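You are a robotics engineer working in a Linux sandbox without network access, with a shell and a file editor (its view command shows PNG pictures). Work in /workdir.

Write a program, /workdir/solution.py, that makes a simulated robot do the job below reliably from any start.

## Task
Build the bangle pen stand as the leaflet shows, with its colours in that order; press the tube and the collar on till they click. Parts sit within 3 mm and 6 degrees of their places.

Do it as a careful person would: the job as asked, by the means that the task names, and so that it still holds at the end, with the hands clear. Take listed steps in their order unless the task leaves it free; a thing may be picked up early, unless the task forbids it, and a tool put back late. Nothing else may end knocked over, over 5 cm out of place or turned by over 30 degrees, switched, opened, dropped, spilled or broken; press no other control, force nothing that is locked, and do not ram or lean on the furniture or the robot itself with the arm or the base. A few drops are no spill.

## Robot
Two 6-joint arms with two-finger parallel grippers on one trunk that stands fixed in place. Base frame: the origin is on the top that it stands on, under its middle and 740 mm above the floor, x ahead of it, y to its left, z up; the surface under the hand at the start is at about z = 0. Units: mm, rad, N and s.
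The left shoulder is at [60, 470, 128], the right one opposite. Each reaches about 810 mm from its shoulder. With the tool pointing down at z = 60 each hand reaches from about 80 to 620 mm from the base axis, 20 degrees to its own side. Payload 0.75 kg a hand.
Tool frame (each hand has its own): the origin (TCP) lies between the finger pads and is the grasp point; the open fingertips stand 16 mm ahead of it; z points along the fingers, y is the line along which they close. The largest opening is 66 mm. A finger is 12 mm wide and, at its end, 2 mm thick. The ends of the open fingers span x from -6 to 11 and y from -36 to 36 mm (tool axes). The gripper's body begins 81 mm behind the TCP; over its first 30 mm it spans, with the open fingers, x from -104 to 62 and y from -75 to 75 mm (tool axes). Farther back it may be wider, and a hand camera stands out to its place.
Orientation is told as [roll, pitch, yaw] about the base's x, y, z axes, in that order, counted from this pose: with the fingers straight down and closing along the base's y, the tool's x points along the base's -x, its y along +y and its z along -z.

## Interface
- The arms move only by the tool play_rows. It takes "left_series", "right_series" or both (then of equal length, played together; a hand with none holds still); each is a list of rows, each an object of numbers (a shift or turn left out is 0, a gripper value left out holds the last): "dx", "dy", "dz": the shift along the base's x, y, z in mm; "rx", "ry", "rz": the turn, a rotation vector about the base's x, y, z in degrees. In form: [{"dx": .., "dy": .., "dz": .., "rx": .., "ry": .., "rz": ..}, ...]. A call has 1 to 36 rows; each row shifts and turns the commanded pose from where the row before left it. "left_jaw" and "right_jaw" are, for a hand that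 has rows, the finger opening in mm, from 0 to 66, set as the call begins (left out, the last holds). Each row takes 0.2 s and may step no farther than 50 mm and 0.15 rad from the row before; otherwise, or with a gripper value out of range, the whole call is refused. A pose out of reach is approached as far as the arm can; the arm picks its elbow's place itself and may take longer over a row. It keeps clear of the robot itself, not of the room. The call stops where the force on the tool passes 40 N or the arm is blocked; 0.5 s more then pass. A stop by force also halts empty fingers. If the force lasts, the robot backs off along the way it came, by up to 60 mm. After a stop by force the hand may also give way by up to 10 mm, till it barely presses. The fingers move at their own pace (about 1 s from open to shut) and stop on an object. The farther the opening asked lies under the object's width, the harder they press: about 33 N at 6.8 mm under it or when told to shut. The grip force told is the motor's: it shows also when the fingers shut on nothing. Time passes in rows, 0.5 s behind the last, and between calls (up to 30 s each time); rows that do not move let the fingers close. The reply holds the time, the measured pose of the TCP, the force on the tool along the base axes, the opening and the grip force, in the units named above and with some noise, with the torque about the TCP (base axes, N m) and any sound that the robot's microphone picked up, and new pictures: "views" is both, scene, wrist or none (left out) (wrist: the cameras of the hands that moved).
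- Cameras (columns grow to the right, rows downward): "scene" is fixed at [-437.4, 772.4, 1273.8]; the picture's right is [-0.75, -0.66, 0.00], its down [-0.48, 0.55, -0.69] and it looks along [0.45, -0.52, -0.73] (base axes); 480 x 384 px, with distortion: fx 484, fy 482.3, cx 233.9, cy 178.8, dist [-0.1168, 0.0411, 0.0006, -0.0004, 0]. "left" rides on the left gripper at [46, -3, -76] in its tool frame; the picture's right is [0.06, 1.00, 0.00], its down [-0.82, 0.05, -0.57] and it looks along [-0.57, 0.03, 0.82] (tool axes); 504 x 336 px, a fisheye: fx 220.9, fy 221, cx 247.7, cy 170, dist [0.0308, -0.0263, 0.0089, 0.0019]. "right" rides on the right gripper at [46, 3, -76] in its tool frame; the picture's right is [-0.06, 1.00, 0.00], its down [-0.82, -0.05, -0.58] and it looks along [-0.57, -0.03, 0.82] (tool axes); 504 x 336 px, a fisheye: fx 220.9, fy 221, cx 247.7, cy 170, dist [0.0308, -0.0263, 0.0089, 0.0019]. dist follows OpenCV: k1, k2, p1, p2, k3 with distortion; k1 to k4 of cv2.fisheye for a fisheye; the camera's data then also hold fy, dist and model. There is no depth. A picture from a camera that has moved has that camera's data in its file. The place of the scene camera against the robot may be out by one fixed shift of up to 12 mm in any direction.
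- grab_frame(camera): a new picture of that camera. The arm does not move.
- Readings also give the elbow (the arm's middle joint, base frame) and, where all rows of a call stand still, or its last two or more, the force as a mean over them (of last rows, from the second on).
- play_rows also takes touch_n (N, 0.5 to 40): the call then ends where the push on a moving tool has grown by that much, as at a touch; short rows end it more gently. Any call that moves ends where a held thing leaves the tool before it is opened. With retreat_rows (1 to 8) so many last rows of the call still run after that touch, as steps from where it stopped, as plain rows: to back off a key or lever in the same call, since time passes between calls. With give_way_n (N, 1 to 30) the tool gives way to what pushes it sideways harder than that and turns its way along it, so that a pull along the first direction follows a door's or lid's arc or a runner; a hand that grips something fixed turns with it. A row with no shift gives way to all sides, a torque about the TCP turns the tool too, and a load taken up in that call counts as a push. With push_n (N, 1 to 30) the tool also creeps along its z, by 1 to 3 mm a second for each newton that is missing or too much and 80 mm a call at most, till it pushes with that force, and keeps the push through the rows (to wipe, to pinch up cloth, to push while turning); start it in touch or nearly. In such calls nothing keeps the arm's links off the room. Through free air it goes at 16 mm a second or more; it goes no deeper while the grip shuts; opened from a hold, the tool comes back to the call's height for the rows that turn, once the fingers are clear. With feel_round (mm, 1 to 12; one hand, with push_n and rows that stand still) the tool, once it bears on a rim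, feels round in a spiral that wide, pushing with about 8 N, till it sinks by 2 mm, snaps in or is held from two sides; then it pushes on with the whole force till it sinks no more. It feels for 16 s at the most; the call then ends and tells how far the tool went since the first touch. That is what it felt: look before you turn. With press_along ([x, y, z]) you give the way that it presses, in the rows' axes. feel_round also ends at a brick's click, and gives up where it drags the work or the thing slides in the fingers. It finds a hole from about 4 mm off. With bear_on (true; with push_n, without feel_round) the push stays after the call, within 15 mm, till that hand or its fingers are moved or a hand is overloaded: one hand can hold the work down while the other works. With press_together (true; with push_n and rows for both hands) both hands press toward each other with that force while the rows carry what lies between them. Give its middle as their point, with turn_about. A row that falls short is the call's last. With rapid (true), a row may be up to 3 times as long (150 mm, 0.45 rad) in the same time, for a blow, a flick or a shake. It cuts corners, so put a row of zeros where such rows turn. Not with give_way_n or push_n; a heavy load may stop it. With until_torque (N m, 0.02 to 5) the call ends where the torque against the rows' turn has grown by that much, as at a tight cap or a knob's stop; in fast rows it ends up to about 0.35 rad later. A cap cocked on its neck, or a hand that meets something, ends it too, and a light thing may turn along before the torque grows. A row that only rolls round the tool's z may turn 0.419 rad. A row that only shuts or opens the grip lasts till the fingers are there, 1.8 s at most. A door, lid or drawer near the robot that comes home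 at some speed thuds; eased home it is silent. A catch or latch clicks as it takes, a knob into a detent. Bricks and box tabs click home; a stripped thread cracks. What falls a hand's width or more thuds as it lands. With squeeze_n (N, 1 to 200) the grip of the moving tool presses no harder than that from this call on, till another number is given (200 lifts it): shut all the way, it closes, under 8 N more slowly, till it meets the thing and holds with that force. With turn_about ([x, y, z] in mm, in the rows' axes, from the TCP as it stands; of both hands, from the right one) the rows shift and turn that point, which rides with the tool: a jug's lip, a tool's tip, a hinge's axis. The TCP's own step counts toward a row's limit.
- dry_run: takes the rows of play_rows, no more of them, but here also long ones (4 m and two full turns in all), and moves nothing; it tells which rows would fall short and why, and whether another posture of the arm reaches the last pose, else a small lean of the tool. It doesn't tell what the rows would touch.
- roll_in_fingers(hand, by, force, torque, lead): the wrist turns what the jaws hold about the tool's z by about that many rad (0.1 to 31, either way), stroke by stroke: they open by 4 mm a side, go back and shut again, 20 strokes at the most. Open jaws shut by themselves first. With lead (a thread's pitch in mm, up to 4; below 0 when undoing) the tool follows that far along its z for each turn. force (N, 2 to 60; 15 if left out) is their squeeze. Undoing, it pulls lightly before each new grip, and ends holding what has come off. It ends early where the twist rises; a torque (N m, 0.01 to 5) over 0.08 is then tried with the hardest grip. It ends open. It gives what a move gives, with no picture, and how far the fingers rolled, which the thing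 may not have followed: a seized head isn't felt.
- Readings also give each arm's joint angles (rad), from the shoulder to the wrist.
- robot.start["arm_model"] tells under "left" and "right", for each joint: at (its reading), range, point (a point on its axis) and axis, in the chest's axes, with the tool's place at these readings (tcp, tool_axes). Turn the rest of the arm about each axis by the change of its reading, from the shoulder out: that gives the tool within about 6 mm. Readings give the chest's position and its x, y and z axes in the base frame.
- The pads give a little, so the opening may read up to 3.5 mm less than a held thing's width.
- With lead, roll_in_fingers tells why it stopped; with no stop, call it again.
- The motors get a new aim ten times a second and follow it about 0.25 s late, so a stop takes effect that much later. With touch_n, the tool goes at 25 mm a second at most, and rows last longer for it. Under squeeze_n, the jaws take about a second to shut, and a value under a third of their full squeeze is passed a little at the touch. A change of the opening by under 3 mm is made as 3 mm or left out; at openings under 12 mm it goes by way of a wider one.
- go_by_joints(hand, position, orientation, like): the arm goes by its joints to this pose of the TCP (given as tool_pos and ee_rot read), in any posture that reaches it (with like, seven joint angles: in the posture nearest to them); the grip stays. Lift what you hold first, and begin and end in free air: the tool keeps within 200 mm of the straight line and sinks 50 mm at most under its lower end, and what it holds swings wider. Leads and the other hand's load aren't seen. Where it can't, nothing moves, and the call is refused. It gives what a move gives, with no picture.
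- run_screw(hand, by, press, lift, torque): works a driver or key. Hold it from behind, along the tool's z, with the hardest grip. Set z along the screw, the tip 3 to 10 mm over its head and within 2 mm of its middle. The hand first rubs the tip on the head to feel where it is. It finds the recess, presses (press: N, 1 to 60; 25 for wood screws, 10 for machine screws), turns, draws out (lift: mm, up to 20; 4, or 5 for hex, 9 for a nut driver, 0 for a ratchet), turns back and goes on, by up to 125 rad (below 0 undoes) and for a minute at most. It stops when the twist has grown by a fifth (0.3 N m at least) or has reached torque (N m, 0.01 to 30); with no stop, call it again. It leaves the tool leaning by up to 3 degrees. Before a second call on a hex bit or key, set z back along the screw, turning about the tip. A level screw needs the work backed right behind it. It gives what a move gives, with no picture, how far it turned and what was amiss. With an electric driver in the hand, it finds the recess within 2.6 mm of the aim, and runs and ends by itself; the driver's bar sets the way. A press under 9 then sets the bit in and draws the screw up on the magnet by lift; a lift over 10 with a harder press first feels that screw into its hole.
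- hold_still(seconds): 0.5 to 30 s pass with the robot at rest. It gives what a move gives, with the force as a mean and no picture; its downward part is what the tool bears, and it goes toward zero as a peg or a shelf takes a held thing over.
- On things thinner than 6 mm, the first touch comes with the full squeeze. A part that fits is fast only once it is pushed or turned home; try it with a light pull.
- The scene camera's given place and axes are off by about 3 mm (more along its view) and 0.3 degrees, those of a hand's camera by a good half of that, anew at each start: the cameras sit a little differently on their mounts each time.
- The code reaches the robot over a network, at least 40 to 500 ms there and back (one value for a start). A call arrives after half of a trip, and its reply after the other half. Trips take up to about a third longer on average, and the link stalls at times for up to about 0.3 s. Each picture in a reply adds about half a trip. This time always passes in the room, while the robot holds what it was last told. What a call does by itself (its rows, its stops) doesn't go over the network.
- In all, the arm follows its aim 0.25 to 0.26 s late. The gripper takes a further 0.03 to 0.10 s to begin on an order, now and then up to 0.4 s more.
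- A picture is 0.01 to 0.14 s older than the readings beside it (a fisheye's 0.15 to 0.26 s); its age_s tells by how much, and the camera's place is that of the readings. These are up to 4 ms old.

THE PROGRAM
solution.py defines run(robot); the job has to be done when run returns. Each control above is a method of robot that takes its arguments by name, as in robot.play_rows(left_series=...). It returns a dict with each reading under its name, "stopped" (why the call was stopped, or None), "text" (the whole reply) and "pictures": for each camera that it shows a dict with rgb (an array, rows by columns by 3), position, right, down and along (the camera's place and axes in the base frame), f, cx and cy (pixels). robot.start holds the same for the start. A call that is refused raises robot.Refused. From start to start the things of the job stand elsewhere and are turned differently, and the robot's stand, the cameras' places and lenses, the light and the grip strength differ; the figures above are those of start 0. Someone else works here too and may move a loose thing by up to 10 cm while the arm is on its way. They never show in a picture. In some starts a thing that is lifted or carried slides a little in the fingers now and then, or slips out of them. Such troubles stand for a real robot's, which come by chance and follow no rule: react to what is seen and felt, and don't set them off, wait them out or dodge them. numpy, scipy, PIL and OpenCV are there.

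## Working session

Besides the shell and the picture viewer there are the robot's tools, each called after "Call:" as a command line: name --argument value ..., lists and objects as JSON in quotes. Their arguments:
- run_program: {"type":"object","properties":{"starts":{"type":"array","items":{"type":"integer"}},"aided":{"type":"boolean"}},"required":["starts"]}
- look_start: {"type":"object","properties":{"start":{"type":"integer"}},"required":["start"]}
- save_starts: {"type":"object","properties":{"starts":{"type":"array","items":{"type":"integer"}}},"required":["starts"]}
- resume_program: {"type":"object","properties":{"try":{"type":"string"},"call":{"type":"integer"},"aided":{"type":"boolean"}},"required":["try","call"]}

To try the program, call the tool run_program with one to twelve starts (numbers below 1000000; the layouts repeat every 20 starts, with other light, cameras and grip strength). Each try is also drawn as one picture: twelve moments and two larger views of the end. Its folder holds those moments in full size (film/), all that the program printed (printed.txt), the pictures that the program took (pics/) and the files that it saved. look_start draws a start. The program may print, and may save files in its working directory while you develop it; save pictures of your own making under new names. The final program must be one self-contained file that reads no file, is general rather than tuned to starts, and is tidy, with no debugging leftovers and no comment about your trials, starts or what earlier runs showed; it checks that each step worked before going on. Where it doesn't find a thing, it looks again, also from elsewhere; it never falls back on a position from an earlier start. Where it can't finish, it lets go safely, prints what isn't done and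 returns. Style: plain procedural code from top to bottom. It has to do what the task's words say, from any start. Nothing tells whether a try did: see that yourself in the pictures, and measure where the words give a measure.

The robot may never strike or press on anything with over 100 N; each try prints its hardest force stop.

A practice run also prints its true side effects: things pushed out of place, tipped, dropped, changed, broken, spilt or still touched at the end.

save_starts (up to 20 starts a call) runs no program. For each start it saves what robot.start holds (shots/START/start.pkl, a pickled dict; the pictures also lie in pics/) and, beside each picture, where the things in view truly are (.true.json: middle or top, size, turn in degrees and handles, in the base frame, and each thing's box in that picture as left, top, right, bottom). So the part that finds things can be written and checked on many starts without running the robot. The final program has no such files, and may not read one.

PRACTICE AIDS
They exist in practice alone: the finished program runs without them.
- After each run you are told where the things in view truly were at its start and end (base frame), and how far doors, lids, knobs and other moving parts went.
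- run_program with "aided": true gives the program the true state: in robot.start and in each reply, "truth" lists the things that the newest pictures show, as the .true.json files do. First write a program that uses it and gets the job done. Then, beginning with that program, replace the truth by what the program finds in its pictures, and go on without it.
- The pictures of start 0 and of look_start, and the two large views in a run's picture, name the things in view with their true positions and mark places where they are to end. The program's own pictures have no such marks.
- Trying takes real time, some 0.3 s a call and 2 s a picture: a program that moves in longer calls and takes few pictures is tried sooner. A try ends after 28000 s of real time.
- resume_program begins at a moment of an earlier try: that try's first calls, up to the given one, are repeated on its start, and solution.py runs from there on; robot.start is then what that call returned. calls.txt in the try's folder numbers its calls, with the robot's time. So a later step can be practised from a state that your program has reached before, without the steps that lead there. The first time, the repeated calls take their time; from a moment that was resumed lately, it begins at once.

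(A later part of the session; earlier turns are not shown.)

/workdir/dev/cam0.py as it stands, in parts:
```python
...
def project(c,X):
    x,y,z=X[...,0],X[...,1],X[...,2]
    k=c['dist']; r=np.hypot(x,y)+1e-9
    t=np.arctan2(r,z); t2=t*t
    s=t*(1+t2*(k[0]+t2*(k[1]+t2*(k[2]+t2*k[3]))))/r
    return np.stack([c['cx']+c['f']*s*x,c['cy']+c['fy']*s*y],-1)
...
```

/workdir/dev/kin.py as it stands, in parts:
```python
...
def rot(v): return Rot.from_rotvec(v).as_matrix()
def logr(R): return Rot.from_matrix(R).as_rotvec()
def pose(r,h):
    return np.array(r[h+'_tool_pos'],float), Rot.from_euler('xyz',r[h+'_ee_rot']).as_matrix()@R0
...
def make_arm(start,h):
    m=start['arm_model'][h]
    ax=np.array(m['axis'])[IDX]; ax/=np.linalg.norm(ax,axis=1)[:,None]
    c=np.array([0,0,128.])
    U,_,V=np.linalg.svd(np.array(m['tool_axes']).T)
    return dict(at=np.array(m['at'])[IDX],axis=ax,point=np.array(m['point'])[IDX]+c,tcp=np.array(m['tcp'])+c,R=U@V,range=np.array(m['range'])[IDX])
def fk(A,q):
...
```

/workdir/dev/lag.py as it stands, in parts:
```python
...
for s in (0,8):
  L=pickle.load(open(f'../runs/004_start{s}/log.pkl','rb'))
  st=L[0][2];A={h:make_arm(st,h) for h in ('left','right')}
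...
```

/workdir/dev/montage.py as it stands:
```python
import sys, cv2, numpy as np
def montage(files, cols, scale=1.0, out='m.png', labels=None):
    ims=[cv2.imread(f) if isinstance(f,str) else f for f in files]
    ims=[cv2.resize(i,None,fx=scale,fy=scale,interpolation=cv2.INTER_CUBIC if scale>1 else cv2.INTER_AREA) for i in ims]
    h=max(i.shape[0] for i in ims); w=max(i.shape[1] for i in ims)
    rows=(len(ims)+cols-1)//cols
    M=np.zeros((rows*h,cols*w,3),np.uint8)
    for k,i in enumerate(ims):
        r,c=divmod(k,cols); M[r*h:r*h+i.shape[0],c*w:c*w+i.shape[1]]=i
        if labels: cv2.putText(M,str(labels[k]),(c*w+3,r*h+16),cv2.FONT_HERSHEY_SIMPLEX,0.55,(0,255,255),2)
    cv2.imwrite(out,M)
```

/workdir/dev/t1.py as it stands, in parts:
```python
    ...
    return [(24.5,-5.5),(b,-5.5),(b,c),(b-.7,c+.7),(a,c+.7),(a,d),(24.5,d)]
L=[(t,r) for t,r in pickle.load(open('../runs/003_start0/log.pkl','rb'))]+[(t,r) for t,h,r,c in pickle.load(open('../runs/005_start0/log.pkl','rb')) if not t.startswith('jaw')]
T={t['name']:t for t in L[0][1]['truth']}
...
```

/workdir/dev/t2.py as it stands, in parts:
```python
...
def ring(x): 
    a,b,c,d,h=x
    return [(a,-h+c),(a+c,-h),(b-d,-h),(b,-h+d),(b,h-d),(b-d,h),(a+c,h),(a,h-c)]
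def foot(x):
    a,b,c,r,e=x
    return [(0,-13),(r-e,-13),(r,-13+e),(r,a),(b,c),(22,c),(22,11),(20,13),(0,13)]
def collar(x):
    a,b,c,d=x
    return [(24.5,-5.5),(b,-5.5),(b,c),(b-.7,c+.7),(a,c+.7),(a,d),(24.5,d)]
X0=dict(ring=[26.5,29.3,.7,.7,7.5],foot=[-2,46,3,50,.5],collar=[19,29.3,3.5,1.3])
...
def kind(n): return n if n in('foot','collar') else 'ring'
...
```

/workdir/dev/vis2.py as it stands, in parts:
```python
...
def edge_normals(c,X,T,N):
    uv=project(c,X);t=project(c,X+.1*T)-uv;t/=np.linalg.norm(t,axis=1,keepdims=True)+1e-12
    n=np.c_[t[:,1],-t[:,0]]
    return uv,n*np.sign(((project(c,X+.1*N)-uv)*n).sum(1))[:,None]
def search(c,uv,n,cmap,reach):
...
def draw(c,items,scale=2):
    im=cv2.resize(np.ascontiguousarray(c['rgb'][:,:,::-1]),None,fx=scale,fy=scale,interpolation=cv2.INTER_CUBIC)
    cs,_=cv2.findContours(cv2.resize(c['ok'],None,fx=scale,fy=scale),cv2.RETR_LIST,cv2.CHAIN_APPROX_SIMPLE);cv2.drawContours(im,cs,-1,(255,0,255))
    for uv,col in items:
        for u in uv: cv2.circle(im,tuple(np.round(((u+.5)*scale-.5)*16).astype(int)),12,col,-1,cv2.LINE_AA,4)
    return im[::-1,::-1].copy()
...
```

```bash
cd /workdir/dev; cat > t3.py <<'EOF'
# joint refinement of shapes, object places and camera poses
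from t2 import *
from scipy.sparse import lil_matrix
runs=['004_start0','004_start8','004_start16']
DD={r:pickle.load(open(f'cams_{r}.pkl','rb')) for r in runs}
views=[(r,d) for r in runs for d in DD[r][1]]
names=['red','yellow','green','blue','pink','purple','foot','collar']
x0=np.r_[X0['ring'],X0['foot'],X0['collar']];ns=len(x0)
def unpack(v): return dict(ring=ring(v[:5]),foot=foot(v[5:10]),collar=collar(v[10:14]))
no=len(runs)*len(names)*2
def blocks(v):
    pr={k:np.array(p) for k,p in unpack(v).items()}
    out=[(v[:ns]-x0)*.3,v[ns:ns+no]*3]
    for i,(r,d) in enumerate(views):
        x=v[ns+no+6+6*i:][:6];R=rot(x[3:]/100)@d['R'];p=d['p']+x[:3];Ps=[];bias=[]
        bi=v[ns+no+2*runs.index(r)+(d['h']=='left')]
        for m in d['E']:
            P=m['P'].copy()
            if m['name']!='board':
                q=pr[kind(m['name'])];P[:,:2]*=(q[m['id'],0]/np.hypot(P[:,0],P[:,1]))[:,None];P[:,2]=q[m['id'],1]
                k=ns+(runs.index(r)*len(names)+names.index(m['name']))*2;P[:,:2]+=v[k:k+2]
            Ps.append(P+m['W']);bias.append(np.full(len(P),bi*(-1 if m['name']=='board' else 1)))
        cat=lambda k:np.concatenate([m[k] for m in d['E']])
        out.append((((project(d['cam'],(np.vstack(Ps)-p)@R)-cat('uv'))*cat('n')).sum(1)+np.hstack(bias))*cat('w')/.3)
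    return out
v=np.r_[x0,np.zeros(no+6+6*len(views))]
b=blocks(v);S=lil_matrix((sum(map(len,b)),len(v)),dtype=bool);S[:,:ns+no+6]=1;k=len(b[0])+len(b[1])
for i,bb in enumerate(b[2:]): S[k:k+len(bb),ns+no+6+6*i:ns+no+12+6*i]=1;k+=len(bb)
s=least_squares(lambda v:np.hstack(blocks(v)),v,jac_sparsity=S,loss='soft_l1',max_nfev=12,x_scale='jac');v=s.x
print('shape',v[:ns],'bias',v[ns+no:ns+no+6],'rms',np.median(abs(s.fun))*.3);print(v[ns:ns+no].reshape(3,-1))
for i,(r,d) in enumerate(views):
    x=v[ns+no+6+6*i:][:6];d['R']=rot(x[3:]/100)@d['R'];d['p']=d['p']+x[:3]
pickle.dump(DD,open('cams_all.pkl','wb'))
EOF
time python3 t3.py
cat > t4.py <<'EOF'
import pickle
from kin import *
from scipy.optimize import least_squares
np.set_printoptions(precision=1,suppress=True,linewidth=170)
DD=pickle.load(open('cams_all.pkl','rb'))
for run,(am,D) in DD.items():
  for h in ('left','right'):
    A=make_arm({'arm_model':am},h);V=[d for d in D if d['h']==h]
    E=[];Js=[];G=[];Q=[]
    for d in V:
        p,R,J,P,W=fk(A,d['q'])
        w=logr(d['R']@d['Rr'].T);dp=d['p']+rot(w)@(p-d['pr'])-p
        E.append(np.r_[dp,w]);Js.append(J);Q.append(np.linalg.solve(J,E[-1]))
    E=np.array(E);Q=np.degrees(Q)
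    print(run,h,'tcp err mean',E[:,:3].mean(0),'sd',E[:,:3].std(0),'rot',np.degrees(E[:,3:].mean(0)),np.degrees(E[:,3:].std(0)),'joint mean',Q.mean(0),'sd',Q.std(0))
    if run=='004_start0' and h=='left':
        for d,q,e in zip(V,Q,E): print('   ',np.degrees(d['q']),q,np.sign(d['q']-d['qprev']).astype(int),e[:3],np.degrees(e[3:]))
EOF
python3 t4.py
```

```text
shape [26.05 28.91  0.16  0.34  6.6  -2.25 46.66  1.96 50.01  0.29 19.25 29.72  2.02  3.04] bias [-0.07 -0.08 -0.08 -0.28 -0.05 -0.18] rms 0.1927641996886164
[[ 0.5   0.86  0.    0.    0.97  0.04  0.    0.    0.03 -0.91  0.83  1.28  0.1   0.25  1.18 -0.33]
 [ 0.65  0.62  0.2  -0.7   0.63 -0.63  0.    0.    0.    0.    0.95  0.79  0.25 -0.28  1.03 -0.81]
 [ 0.29  1.04  0.02 -0.07  0.45 -0.44 -0.25  1.12  0.03 -0.52  0.95  1.08  0.12 -0.06  1.35 -0.91]]
004_start0 left tcp err mean [1.4 1.6 3.5] sd [1.4 0.9 1.2] rot [ 0.2 -2.  -3.1] [0.5 0.5 0.2] joint mean [ 0.7 -0.6  0.1 -1.9 -0.2 -2.4] sd [0.2 0.3 0.4 0.1 0.3 0.2]
    [64.4  0.7 91.  -6.8 70.4 17.8] [ 0.9 -1.   0.6 -2.  -0.6 -2.3] [ 1  1 -1 -1 -1  1] [-0.6  1.3  4.6] [ 0.5 -2.8 -3.2]
    [ 65.  -15.2 105.4  -4.1  85.   67. ] [ 1.1 -1.1  0.4 -1.9 -0.4 -2. ] [ 1 -1  1  1  1  1] [0.  1.9 3.9] [ 0.  -2.3 -3.2]
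    [ 40.2   3.2  96.9   7.5  70.3 -73.8] [ 0.4 -0.1 -0.6 -2.   0.2 -2.6] [-1  1 -1  1 -1 -1] [3.4 1.9 2.7] [ 1.4 -2.1 -3.3]
    [ 49.3 -17.5 112.1  -0.3  72.4 -20.2] [ 0.6 -0.7  0.  -2.  -0.  -2.5] [ 1 -1  1 -1  1  1] [2.  3.  3.8] [ 1.1 -2.4 -3.2]
    [ 52.2 -18.9 111.   -1.1  75.8 -15.9] [ 0.5 -0.7  0.  -1.9 -0.  -2.6] [0 0 1 0 0 0] [2.4 3.4 3.9] [ 1.  -2.4 -3.1]
    [71.4  6.2 81.5 -1.2 88.7  0.1] [ 0.7 -0.7  0.1 -1.9 -0.3 -2.4] [ 1  1 -1 -1  1  1] [1.5 1.1 4.6] [-0.2 -2.2 -3. ]
    [63.1 19.5 75.1 -2.1 79.3 -1.9] [ 0.7 -0.7  0.3 -1.8 -0.4 -2.4] [-1  1 -1 -1 -1 -1] [0.4 0.5 4.7] [ 0.3 -2.1 -3.2]
    [ 63.2   4.4  81.1   3.5 105.4  17.6] [ 0.6 -0.5 -0.1 -1.8 -0.1 -2.3] [ 0 -1 -1  1  1  1] [2.  1.5 3. ] [-0.2 -1.6 -2.7]
    [ 64.3   2.2  82.3   3.4 105.1  21.1] [ 0.7 -0.7  0.1 -1.9 -0.3 -2.3] [0 0 0 0 0 0] [1.4 1.8 3. ] [-0.3 -1.8 -2.8]
    [61.1  6.7 89.9  2.4 79.7 30.1] [ 0.7 -0.8  0.4 -1.7 -0.5 -2.5] [-1  1  1 -1 -1  1] [0.6 1.3 3.2] [ 0.1 -2.1 -3.3]
    [50.2 -9.5 95.3  0.9 95.8 -3. ] [ 0.7 -0.6 -0.  -2.1 -0.1 -2.3] [-1 -1  1 -1  1 -1] [2.1 3.  3.2] [ 0.7 -2.  -2.8]
    [ 55.9   2.5  94.3  11.6 100.4  15.7] [ 0.6 -0.6  0.2 -1.9 -0.3 -2.5] [ 1  1 -1  1  1  1] [1.9 2.5 0.9] [-0.4 -1.6 -3.1]
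    [ 48.9   7.9  84.1   0.5 108.9 -17.4] [ 0.4 -0.2 -0.4 -1.9  0.1 -2.7] [-1  1 -1 -1  1 -1] [3.5 2.  2.7] [ 0.3 -1.1 -3. ]
    [ 47.6  10.1  81.2   0.1 112.2 -15.2] [ 0.6 -0.3 -0.2 -2.  -0.1 -2.4] [0 0 0 0 0 0] [2.6 1.7 2.5] [ 0.3 -1.2 -2.9]
    [ 59.7  22.6  65.7   9.4 113.9  -9.3] [ 0.5 -0.1 -0.6 -1.8  0.1 -2.5] [ 1  1 -1  1  1  1] [2.6 0.3 2.1] [-0.4 -1.2 -2.7]
    [ 59.5 -18.6 105.9  -0.9  89.2  27. ] [ 1.  -0.8  0.2 -2.  -0.2 -2.1] [-1 -1  1 -1 -1  1] [1.3 2.4 2.9] [ 0.4 -2.2 -2.9]
    [ 66.2   1.6  83.7   2.3 100.4  33.8] [ 0.6 -0.6 -0.  -1.7 -0.2 -2.3] [ 1  1 -1  1  1  1] [1.6 1.5 3.7] [-0.3 -1.8 -2.8]
    [ 77.2  -8.5 100.   -8.6  65.7  78.5] [ 0.8 -1.1  0.5 -1.6 -0.7 -2.4] [ 1 -1  1 -1 -1  1] [-1.1  1.1  5.4] [-0.3 -2.7 -3.1]
    [ 79.9  -8.4  94.1 -11.6  74.7  80.4] [ 1.  -0.9  0.3 -1.8 -0.6 -2.1] [ 0  0 -1  0  0  0] [-1.   0.7  5.8] [-0.3 -2.6 -2.9]
    [60.4 -7.5 99.5 11.3 75.3 11.8] [ 0.6 -0.9  0.6 -1.8 -0.6 -2.6] [-1  1  1  1  1 -1] [1.1 3.2 1.5] [-0.  -2.8 -3. ]
    [56.2  7.5 91.1 -0.3 91.  13.8] [ 0.5 -0.6  0.1 -1.8 -0.2 -2.6] [-1  1 -1 -1  1  1] [2.1 1.8 3.3] [ 0.2 -1.5 -3.3]
    [ 64.   -4.8 104.7 -11.3  66.9  64.5] [ 0.9 -1.   0.6 -1.7 -0.6 -2.4] [ 1 -1  1 -1 -1  1] [-1.   0.5  4.6] [ 0.4 -2.2 -3.6]
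    [ 57.2  12.9  82.9  -6.  100.1 -23.8] [ 0.5 -0.2 -0.6 -1.9  0.2 -2.7] [-1  1 -1  1  1 -1] [3.4 0.3 4.4] [ 0.4 -1.1 -3.3]
    [ 56.9  13.1  85.   -8.1  98.2 -23.9] [ 0.5 -0.2 -0.4 -1.9  0.1 -2.7] [0 0 0 0 0 0] [3.6 0.2 4.2] [ 0.4 -1.1 -3.4]
    [ 62.4 -11.5 105.1   7.5  72.7  21.9] [ 0.8 -0.9  0.5 -2.  -0.6 -2.3] [ 1 -1  1  1 -1  1] [0.8 2.5 1.6] [ 0.1 -2.8 -3.1]
    [ 54.6  25.6  51.    3.6  98.5 -13.3] [ 0.6 -0.4 -0.3 -2.  -0.  -2.3] [-1  1 -1 -1  1 -1] [1.2 1.  4.2] [ 0.6 -2.2 -2.5]
004_start0 right tcp err mean [-3.9 -2.7 -0.8] sd [1.9 1.1 1.5] rot [ 1.3  4.  -2.7] [0.5 0.4 0.6] joint mean [-1.6 -0.4  0.7  4.1  0.4  1.5] sd [0.2 0.3 0.6 0.2 0.4 0.2]
004_start8 left tcp err mean [5.  2.2 3.9] sd [2.  1.7 1.3] rot [ 1.8 -2.5 -3.9] [0.4 0.7 0.3] joint mean [ 0.8  0.4 -1.3 -3.2  1.3 -3.2] sd [0.4 0.4 0.6 0.3 0.3 0.4]
004_start8 right tcp err mean [1.3 0.1 3.4] sd [1.7 1.2 1. ] rot [ 0.3 -1.3  2.9] [0.3 0.5 0.1] joint mean [ 0.2 -0.4 -0.  -0.8 -0.3 -2.7] sd [0.3 0.4 0.7 0.4 0.5 0.4]
004_start16 left tcp err mean [-2.5  6.9  5.9] sd [2.4 1.5 1.7] rot [-0.7  2.6 -1.1] [0.6 0.3 0.4] joint mean [-1.5 -1.   0.2  2.8  1.5 -2.6] sd [0.5 0.4 0.6 0.2 0.3 0.5]
004_start16 right tcp err mean [ 3.5 -0.9  0.1] sd [0.9 1.3 1. ] rot [-2.5 -1.6  1.7] [0.2 0.3 0.3] joint mean [ 0.8  1.2 -1.7 -2.7  1.9 -0.8] sd [0.1 0.3 0.6 0.1 0.4 0.1]
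real	1m6.508s
user	1m18.568s
sys	0m3.095s
```

```bash
cd /workdir/dev; cat > t5.py <<'EOF'
import pickle
from kin import *
from scipy.optimize import least_squares
np.set_printoptions(precision=2,suppress=True,linewidth=190)
DD=pickle.load(open('cams_all.pkl','rb'))
def grav(A,q):
    p,R,J,P,W=fk(A,q)
    ms=[(1,(P[1]+P[2])/2,.8),(2,(P[2]+P[4])/2,.7),(4,P[5],.3),(5,p+R@[0,0,-90],.6)]
    return np.array([sum(m*np.cross(c-P[j],[0,0,-1])@W[j] for k,c,m in ms if k>=j) for j in range(6)])/300
for name,use in (('offs',[0]),('offs+mount',[0,1]),('+grav',[0,1,2]),('+base',[0,1,2,3]),('+scale',[0,1,2,3,4]),('+backlash',[0,1,2,3,5])):
 print(name)
 for run,(am,D) in DD.items():
  for h in ('left','right'):
    A=make_arm({'arm_model':am},h);V=[d for d in D if d['h']==h]
    for d in V: d['g']=grav(A,d['q'])
    mk=np.repeat(np.isin(range(6),use),6)
    def err(x):
        x=x*mk;out=[]
        for d in V:
            p0,Rr=fk(A,d['q'])[:2]
            p,R=fk(A,d['q']+np.radians(x[:6]+x[12:18]*d['g']+x[24:30]*(d['q']-A['at'])+x[30:36]*np.sign(d['q']-d['qprev'])))[:2]
            Rc=R@rot(np.radians(x[9:12]))@Rr.T@d['Rr'];pc=p+R@(Rr.T@(d['pr']-p0)+x[6:9])
            B=rot(np.radians(x[21:24]));Rc=B@Rc;pc=B@(pc-A['point'][0])+A['point'][0]+x[18:21]
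            w=logr(d['R']@Rc.T)
            c=d['Rr']@[0,0,250]
            out.append(np.r_[d['p']-pc+np.cross(w,c),np.degrees(w)])
        return np.array(out)
    sig=np.r_[[3]*6,[1.5]*3,[.2]*3,[1]*6,[2]*3,[.3]*3,[.5]*6,[.3]*6]
    x=least_squares(lambda x:np.r_[(err(x)/[.5,.5,.7,.2,.2,.15]).ravel(),x/sig],np.zeros(36),loss='soft_l1').x
    print('  ',run,h,'res',err(x).std(0), *[x[6*k:6*k+6] for k in (use if len(use)==3 else use[-1:])])
EOF
time python3 t5.py
```

```text
offs
   004_start0 left res [1.32 0.65 0.53 0.18 0.12 0.09] [ 0.74 -0.67  0.2  -1.95 -0.37 -2.32]
   004_start0 right res [1.03 0.58 0.79 0.14 0.27 0.07] [-1.63 -0.29  0.54  4.11  0.57  1.42]
   004_start8 left res [1.37 1.47 1.   0.15 0.23 0.12] [ 0.75  0.3  -1.08 -3.16  1.05 -3.21]
   004_start8 right res [0.97 1.11 0.69 0.11 0.33 0.07] [ 0.18 -0.46 -0.02 -0.75 -0.36 -2.68]
   004_start16 left res [2.63 1.61 1.29 0.12 0.14 0.09] [-1.35 -1.    0.22  2.72  1.58 -2.37]
   004_start16 right res [0.8  0.84 0.89 0.14 0.13 0.09] [ 0.71  1.05 -1.4  -2.63  1.66 -0.93]
offs+mount
   004_start0 left res [0.26 0.33 0.48 0.08 0.15 0.05] [ 1.46  1.23 -2.44  0.19  0.19 -0.01]
   004_start0 right res [0.86 0.41 0.82 0.14 0.16 0.05] [ 0.09  0.13  0.96 -0.19 -0.25  0.01]
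   004_start8 left res [0.28 0.54 0.72 0.14 0.14 0.07] [ 2.21  1.23 -5.4  -0.1  -0.23 -0.  ]
   004_start8 right res [0.45 0.26 0.55 0.08 0.17 0.06] [ 0.88 -2.32 -2.89 -0.13 -0.33  0.01]
   004_start16 left res [0.8  0.48 0.74 0.12 0.12 0.07] [ 4.58  0.21 -4.59 -0.01 -0.13  0.01]
   004_start16 right res [0.49 0.39 0.78 0.14 0.15 0.06] [-1.27 -0.06 -2.45  0.04  0.03 -0.01]
+grav
   004_start0 left res [0.23 0.34 0.4  0.08 0.14 0.06] [ 0.83 -0.49  0.98 -2.03 -0.88 -2.24] [ 1.51  1.22 -2.75  0.18  0.17 -0.01] [ 0.    0.02 -0.49  0.06  0.19 -0.  ]
   004_start0 right res [0.86 0.41 0.76 0.13 0.16 0.05] [-1.59 -0.44  0.81  4.01  0.74  1.46] [-0.05  0.14  0.72 -0.19 -0.22  0.01] [ 0.    0.06 -0.22 -0.86 -0.04 -0.  ]
   004_start8 left res [0.3  0.45 0.7  0.14 0.11 0.06] [ 0.87  0.78 -0.49 -3.08  0.1  -3.07] [ 2.35  1.21 -6.33 -0.11 -0.27 -0.01] [-0.   -0.06  0.18 -1.11 -0.89 -0.  ]
   004_start8 right res [0.44 0.26 0.52 0.09 0.16 0.06] [ 0.38  0.01  0.61 -0.78 -0.6  -2.52] [ 0.95 -2.32 -3.07 -0.14 -0.34  0.01] [-0.   -0.02 -0.43  0.1   0.22  0.  ]
   004_start16 left res [0.81 0.36 0.4  0.11 0.14 0.07] [-1.29 -0.36  1.37  2.7   0.92 -2.36] [ 4.4   0.03 -5.04 -0.01 -0.11  0.01] [ 0.    0.06 -0.94  0.93  0.33  0.  ]
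   004_start16 right res [0.5  0.38 0.67 0.15 0.14 0.06] [ 0.67  1.16 -0.29 -2.57  1.23 -0.94] [-1.16  0.04 -2.71  0.04  0.01 -0.01] [ 0.   -0.1  -0.42 -0.42  0.14  0.  ]
+base
   004_start0 left res [0.22 0.23 0.32 0.06 0.13 0.04] [-2.65 -0.24 -0.28  0.02  0.3  -0.01]
   004_start0 right res [0.49 0.28 0.62 0.13 0.17 0.06] [ 2.31 -4.06  0.67  0.07 -0.44 -0.01]
   004_start8 left res [0.18 0.29 0.49 0.1  0.1  0.05] [ 1.46 -0.3   2.73  0.02 -0.49 -0.01]
   004_start8 right res [0.38 0.25 0.55 0.08 0.16 0.06] [-0.87 -0.39  0.57  0.02 -0.08  0.  ]
   004_start16 left res [0.3  0.34 0.37 0.09 0.12 0.06] [ 1.72  3.51  0.82 -0.08  0.08  0.01]
   004_start16 right res [0.28 0.29 0.45 0.1  0.13 0.04] [ 2.79 -0.17 -0.17 -0.   -0.59  0.01]
+scale
   004_start0 left res [0.18 0.16 0.3  0.06 0.12 0.05] [0.18 0.15 0.2  0.03 0.08 0.02]
   004_start0 right res [0.39 0.29 0.59 0.12 0.17 0.06] [0.33 0.03 0.02 0.36 0.01 0.07]
   004_start8 left res [0.19 0.24 0.44 0.1  0.1  0.05] [ 0.07  0.07  0.24  0.06  0.08 -0.03]
   004_start8 right res [0.26 0.15 0.52 0.08 0.15 0.07] [ 0.3   0.28  0.18 -0.    0.05  0.03]
   004_start16 left res [0.2  0.21 0.32 0.09 0.12 0.07] [ 0.28  0.05  0.19  0.12 -0.02 -0.01]
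   004_start16 right res [0.24 0.19 0.42 0.1  0.13 0.05] [ 0.16  0.07  0.22 -0.04  0.07 -0.  ]
+backlash
   004_start0 left res [0.2  0.22 0.31 0.06 0.14 0.04] [ 0.01  0.01  0.02 -0.    0.   -0.01]
   004_start0 right res [0.46 0.31 0.62 0.12 0.17 0.05] [ 0.02  0.    0.    0.01 -0.02  0.03]
   004_start8 left res [0.18 0.27 0.48 0.11 0.1  0.05] [-0.    0.02  0.01  0.01 -0.   -0.02]
   004_start8 right res [0.36 0.22 0.55 0.08 0.16 0.06] [ 0.02  0.    0.01 -0.   -0.02 -0.02]
   004_start16 left res [0.25 0.31 0.36 0.09 0.12 0.07] [ 0.03  0.02  0.01  0.   -0.02 -0.01]
   004_start16 right res [0.26 0.28 0.45 0.1  0.13 0.04] [ 0.01  0.01  0.01  0.01 -0.02  0.01]
real	4m6.713s
user	4m6.719s
sys	0m0.131s
```

```bash
cd /workdir/dev; python3 - <<'EOF'
from montage import *
ims=[]
for s,(x0,y0) in ((0,(280,0)),(2,(280,0)),(12,(230,20)),(6,(280,0))):
    im=cv2.imread(f'../shots/{s}/pics/000_scene.png')[y0:y0+220,x0:x0+200]
    ims.append(im)
montage(ims,4,2.4,'../m.png')
EOF
```

```text
(no output)
```

View /workdir/m.png

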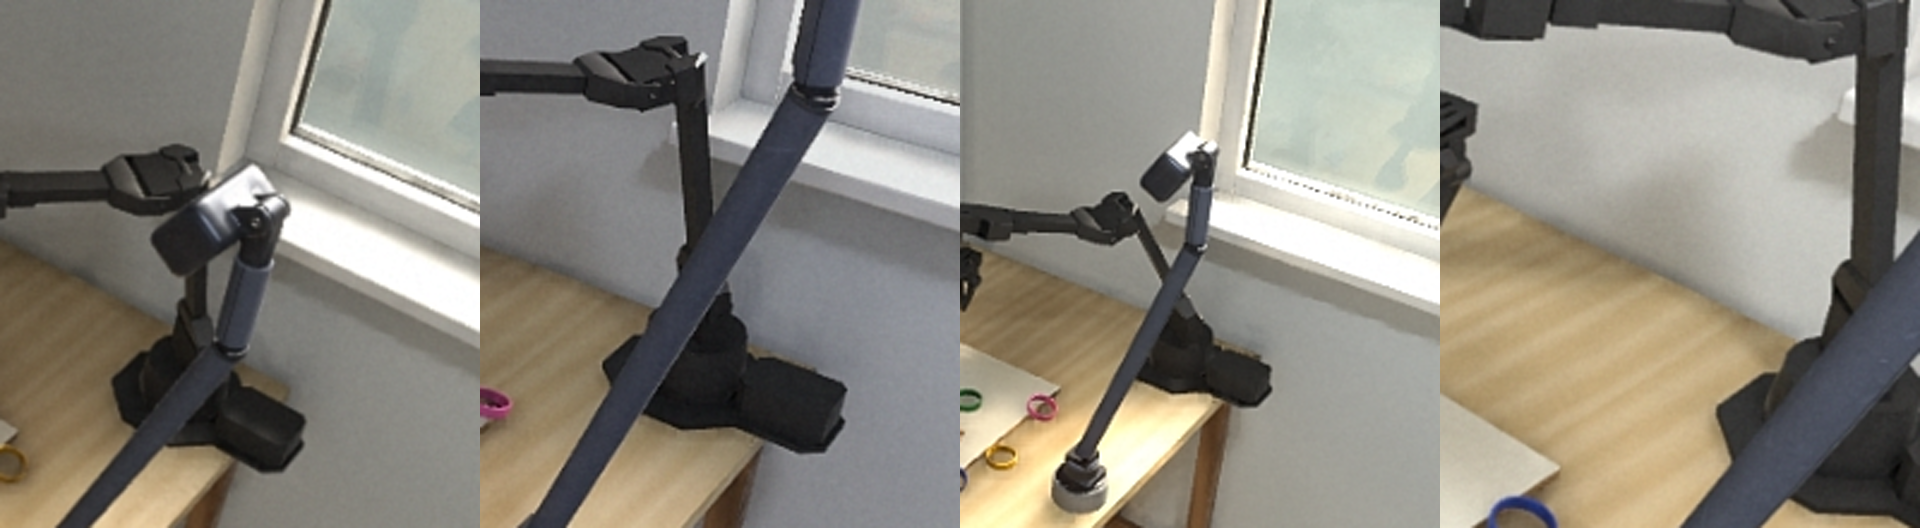

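```bash
cd /workdir/dev; python3 - <<'EOF'
import pickle,cv2,numpy as np
def ray(s,u,v):
    c=pickle.load(open(f'../shots/{s}/start.pkl','rb'))['pictures']['scene']
    K=np.array([[c['f'],0,c['cx']],[0,c['fy'],c['cy']],[0,0,1]])
    x=cv2.undistortPoints(np.array([[[u,v]]],float),K,c['dist'])[0,0]
    d=c['right']*x[0]+c['down']*x[1]+c['along'];return c['position'],d/np.linalg.norm(d)
A=[];B=[]
for a in ((2,360,53),(12,316.7,106),(6,447.5,39.6)):
    p,d=ray(*a);M=np.eye(3)-np.outer(d,d);A.append(M);B.append(M@p)
print(np.linalg.lstsq(np.vstack(A),np.hstack(B),rcond=None)[:2])
for a in ((12,355,166),(0,400,161),(0,290,108),(6,290,85)):
    p,d=ray(*a);print(p-d*p[2]/d[2])
EOF
```

```text
(array([ 156.50436738, -522.06293252,  298.32339554]), array([198.04096339]))
[ -64.09925247 -587.46969946    0.        ]
[ -62.47184367 -623.54046183    0.        ]
[ 446.03598314 -605.32175704    0.        ]
[ 624.50175204 -557.69507399    0.        ]
```

```bash
cd /workdir/dev; cat > t6.py <<'EOF'
import pickle
from vis2 import *
from montage import *
from scipy.optimize import least_squares
np.set_printoptions(precision=2,suppress=True,linewidth=170)
pics=[]
def add(r,h,key,rgb=None):
    raw=dict(r['pictures'][h]);p,R=pose(r,h);Rc=np.array([raw['right'],raw['down'],raw['along']]).T
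    if rgb is not None: raw['rgb']=rgb
    c=dict(raw);c['img']=raw['rgb'].astype(np.float32);c['ok']=np.ones(c['img'].shape[:2],np.uint8)
    c['Rm']=R.T@Rc;c['pm']=R.T@(raw['position']-p);c['w']=r[h+'_width'];c['key']=key
    V=c['img'].mean(2);c['dark']=np.clip((115-V)/35,0,1).astype(np.float32);pics.append(c)
for s in range(20):
    d=pickle.load(open(f'../shots/{s}/start.pkl','rb'))
    for h in('left','right'):
        rgb=None
        if s in(0,8,16):
            L=pickle.load(open(f'../runs/004_start{s}/log.pkl','rb'))
            rgb=np.median([r['pictures'][h]['rgb'] for t,hh,r,c in L if hh==h and r.get('pictures')],0)
        add(d,h,2*s+(h=='right'),rgb)
for t,h,r,c in pickle.load(open('../runs/005_start0/log.pkl','rb')):
    if t in('jaw56','jaw46','jaw30','jaw14'): add(r,h,0)
M0=np.array([(5.5,22,-14),(5.3,1.5,16),(5.3,0,16),(-5,0,16),(-25,5.5,-40)],float)
segs=[(0,1,np.linspace(.25,.95,16)),(2,3,np.linspace(.2,.8,7)),(3,4,np.linspace(.05,.9,24))]
def model(M,w):
    P=np.vstack([M[a]+t[:,None]*(M[b]-M[a]) for a,b,t in segs])+[0,w/2,0];T=np.vstack([np.tile(M[b]-M[a],(len(t),1)) for a,b,t in segs])
    N=np.vstack([np.tile(n,(len(t),1)) for (a,b,t),n in zip(segs,([1,0,0],[0,-1,0],[0,-1,0]))])
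    f=np.array([1,-1,1]);return np.vstack([P,P*f]),np.vstack([T,T*f]),np.vstack([N,N*f])
M=M0.copy();sh=np.zeros((40,6))
def camf(c,P,s): return (P-c['pm']-s[:3])@c['Rm']@rot(s[3:]/100)
for reach in (12,6,3,2):
    for c in pics:
        P,T,N=model(M,c['w']);uv,n=edge_normals(c,camf(c,P,sh[c['key']]),T@c['Rm'],N@c['Rm'])
        off,w,_=search(c,uv,n,c['dark'],reach);c['m']=(uv+off[:,None]*n,n,np.minimum(2*w,1))
    def res(v):
        Mm=v[:15].reshape(5,3) if reach<10 else M;s=v[15:].reshape(40,6)
        return np.hstack([((project(c,camf(c,model(Mm,c['w'])[0],s[c['key']]))-c['m'][0])*c['m'][1]).sum(1)*c['m'][2]/(.15*reach) for c in pics]+[((Mm-M0)/[3,3,.1]*[[1],[1],[1],[1],[1]]).ravel(),(s/[2,2,2,.3,.3,.3]).ravel()])
    s=least_squares(res,np.r_[M.ravel(),sh.ravel()],loss='soft_l1',max_nfev=10);M=s.x[:15].reshape(5,3);sh=s.x[15:].reshape(40,6)
print(M,np.median(abs(s.fun))*.3);print('mean',sh.mean(0),'sd',sh.std(0));print(sh[[0,1,16,17,32,33]])
ims=[]
for c in (pics[0],pics[16],pics[33],pics[42]):
    im=draw(c,[(project(c,camf(c,model(M,c['w'])[0],sh[c['key']])),(0,255,0))],4);ims.append(im[500:900,560:1500])
montage(ims,2,1,'../m.png')
EOF
time python3 t6.py
```

```text
[[ 14.44  14.91 -14.  ]
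 [  8.33   2.19  16.  ]
 [  5.38  -0.02  16.02]
 [ -1.35  -0.05  15.97]
 [-21.8    5.67 -40.  ]] 0.10244868674027535
mean [-0.24  0.15  0.16 -0.01  0.19  0.1 ] sd [1.75 1.37 2.08 0.21 0.47 0.2 ]
[[ 2.11 -0.46 -1.08  0.29  1.73 -0.57]
 [-1.47  0.81  3.54 -0.01 -0.14  0.18]
 [ 1.6   2.56 -2.88 -0.28  0.4   0.08]
 [-0.28 -2.47 -1.87 -0.46 -0.29  0.25]
 [ 3.   -0.15 -2.58  0.01  0.67  0.31]
 [-1.41  0.11 -0.8  -0.11 -0.25  0.4 ]]
real	1m1.084s
user	1m7.094s
sys	0m0.993s
```

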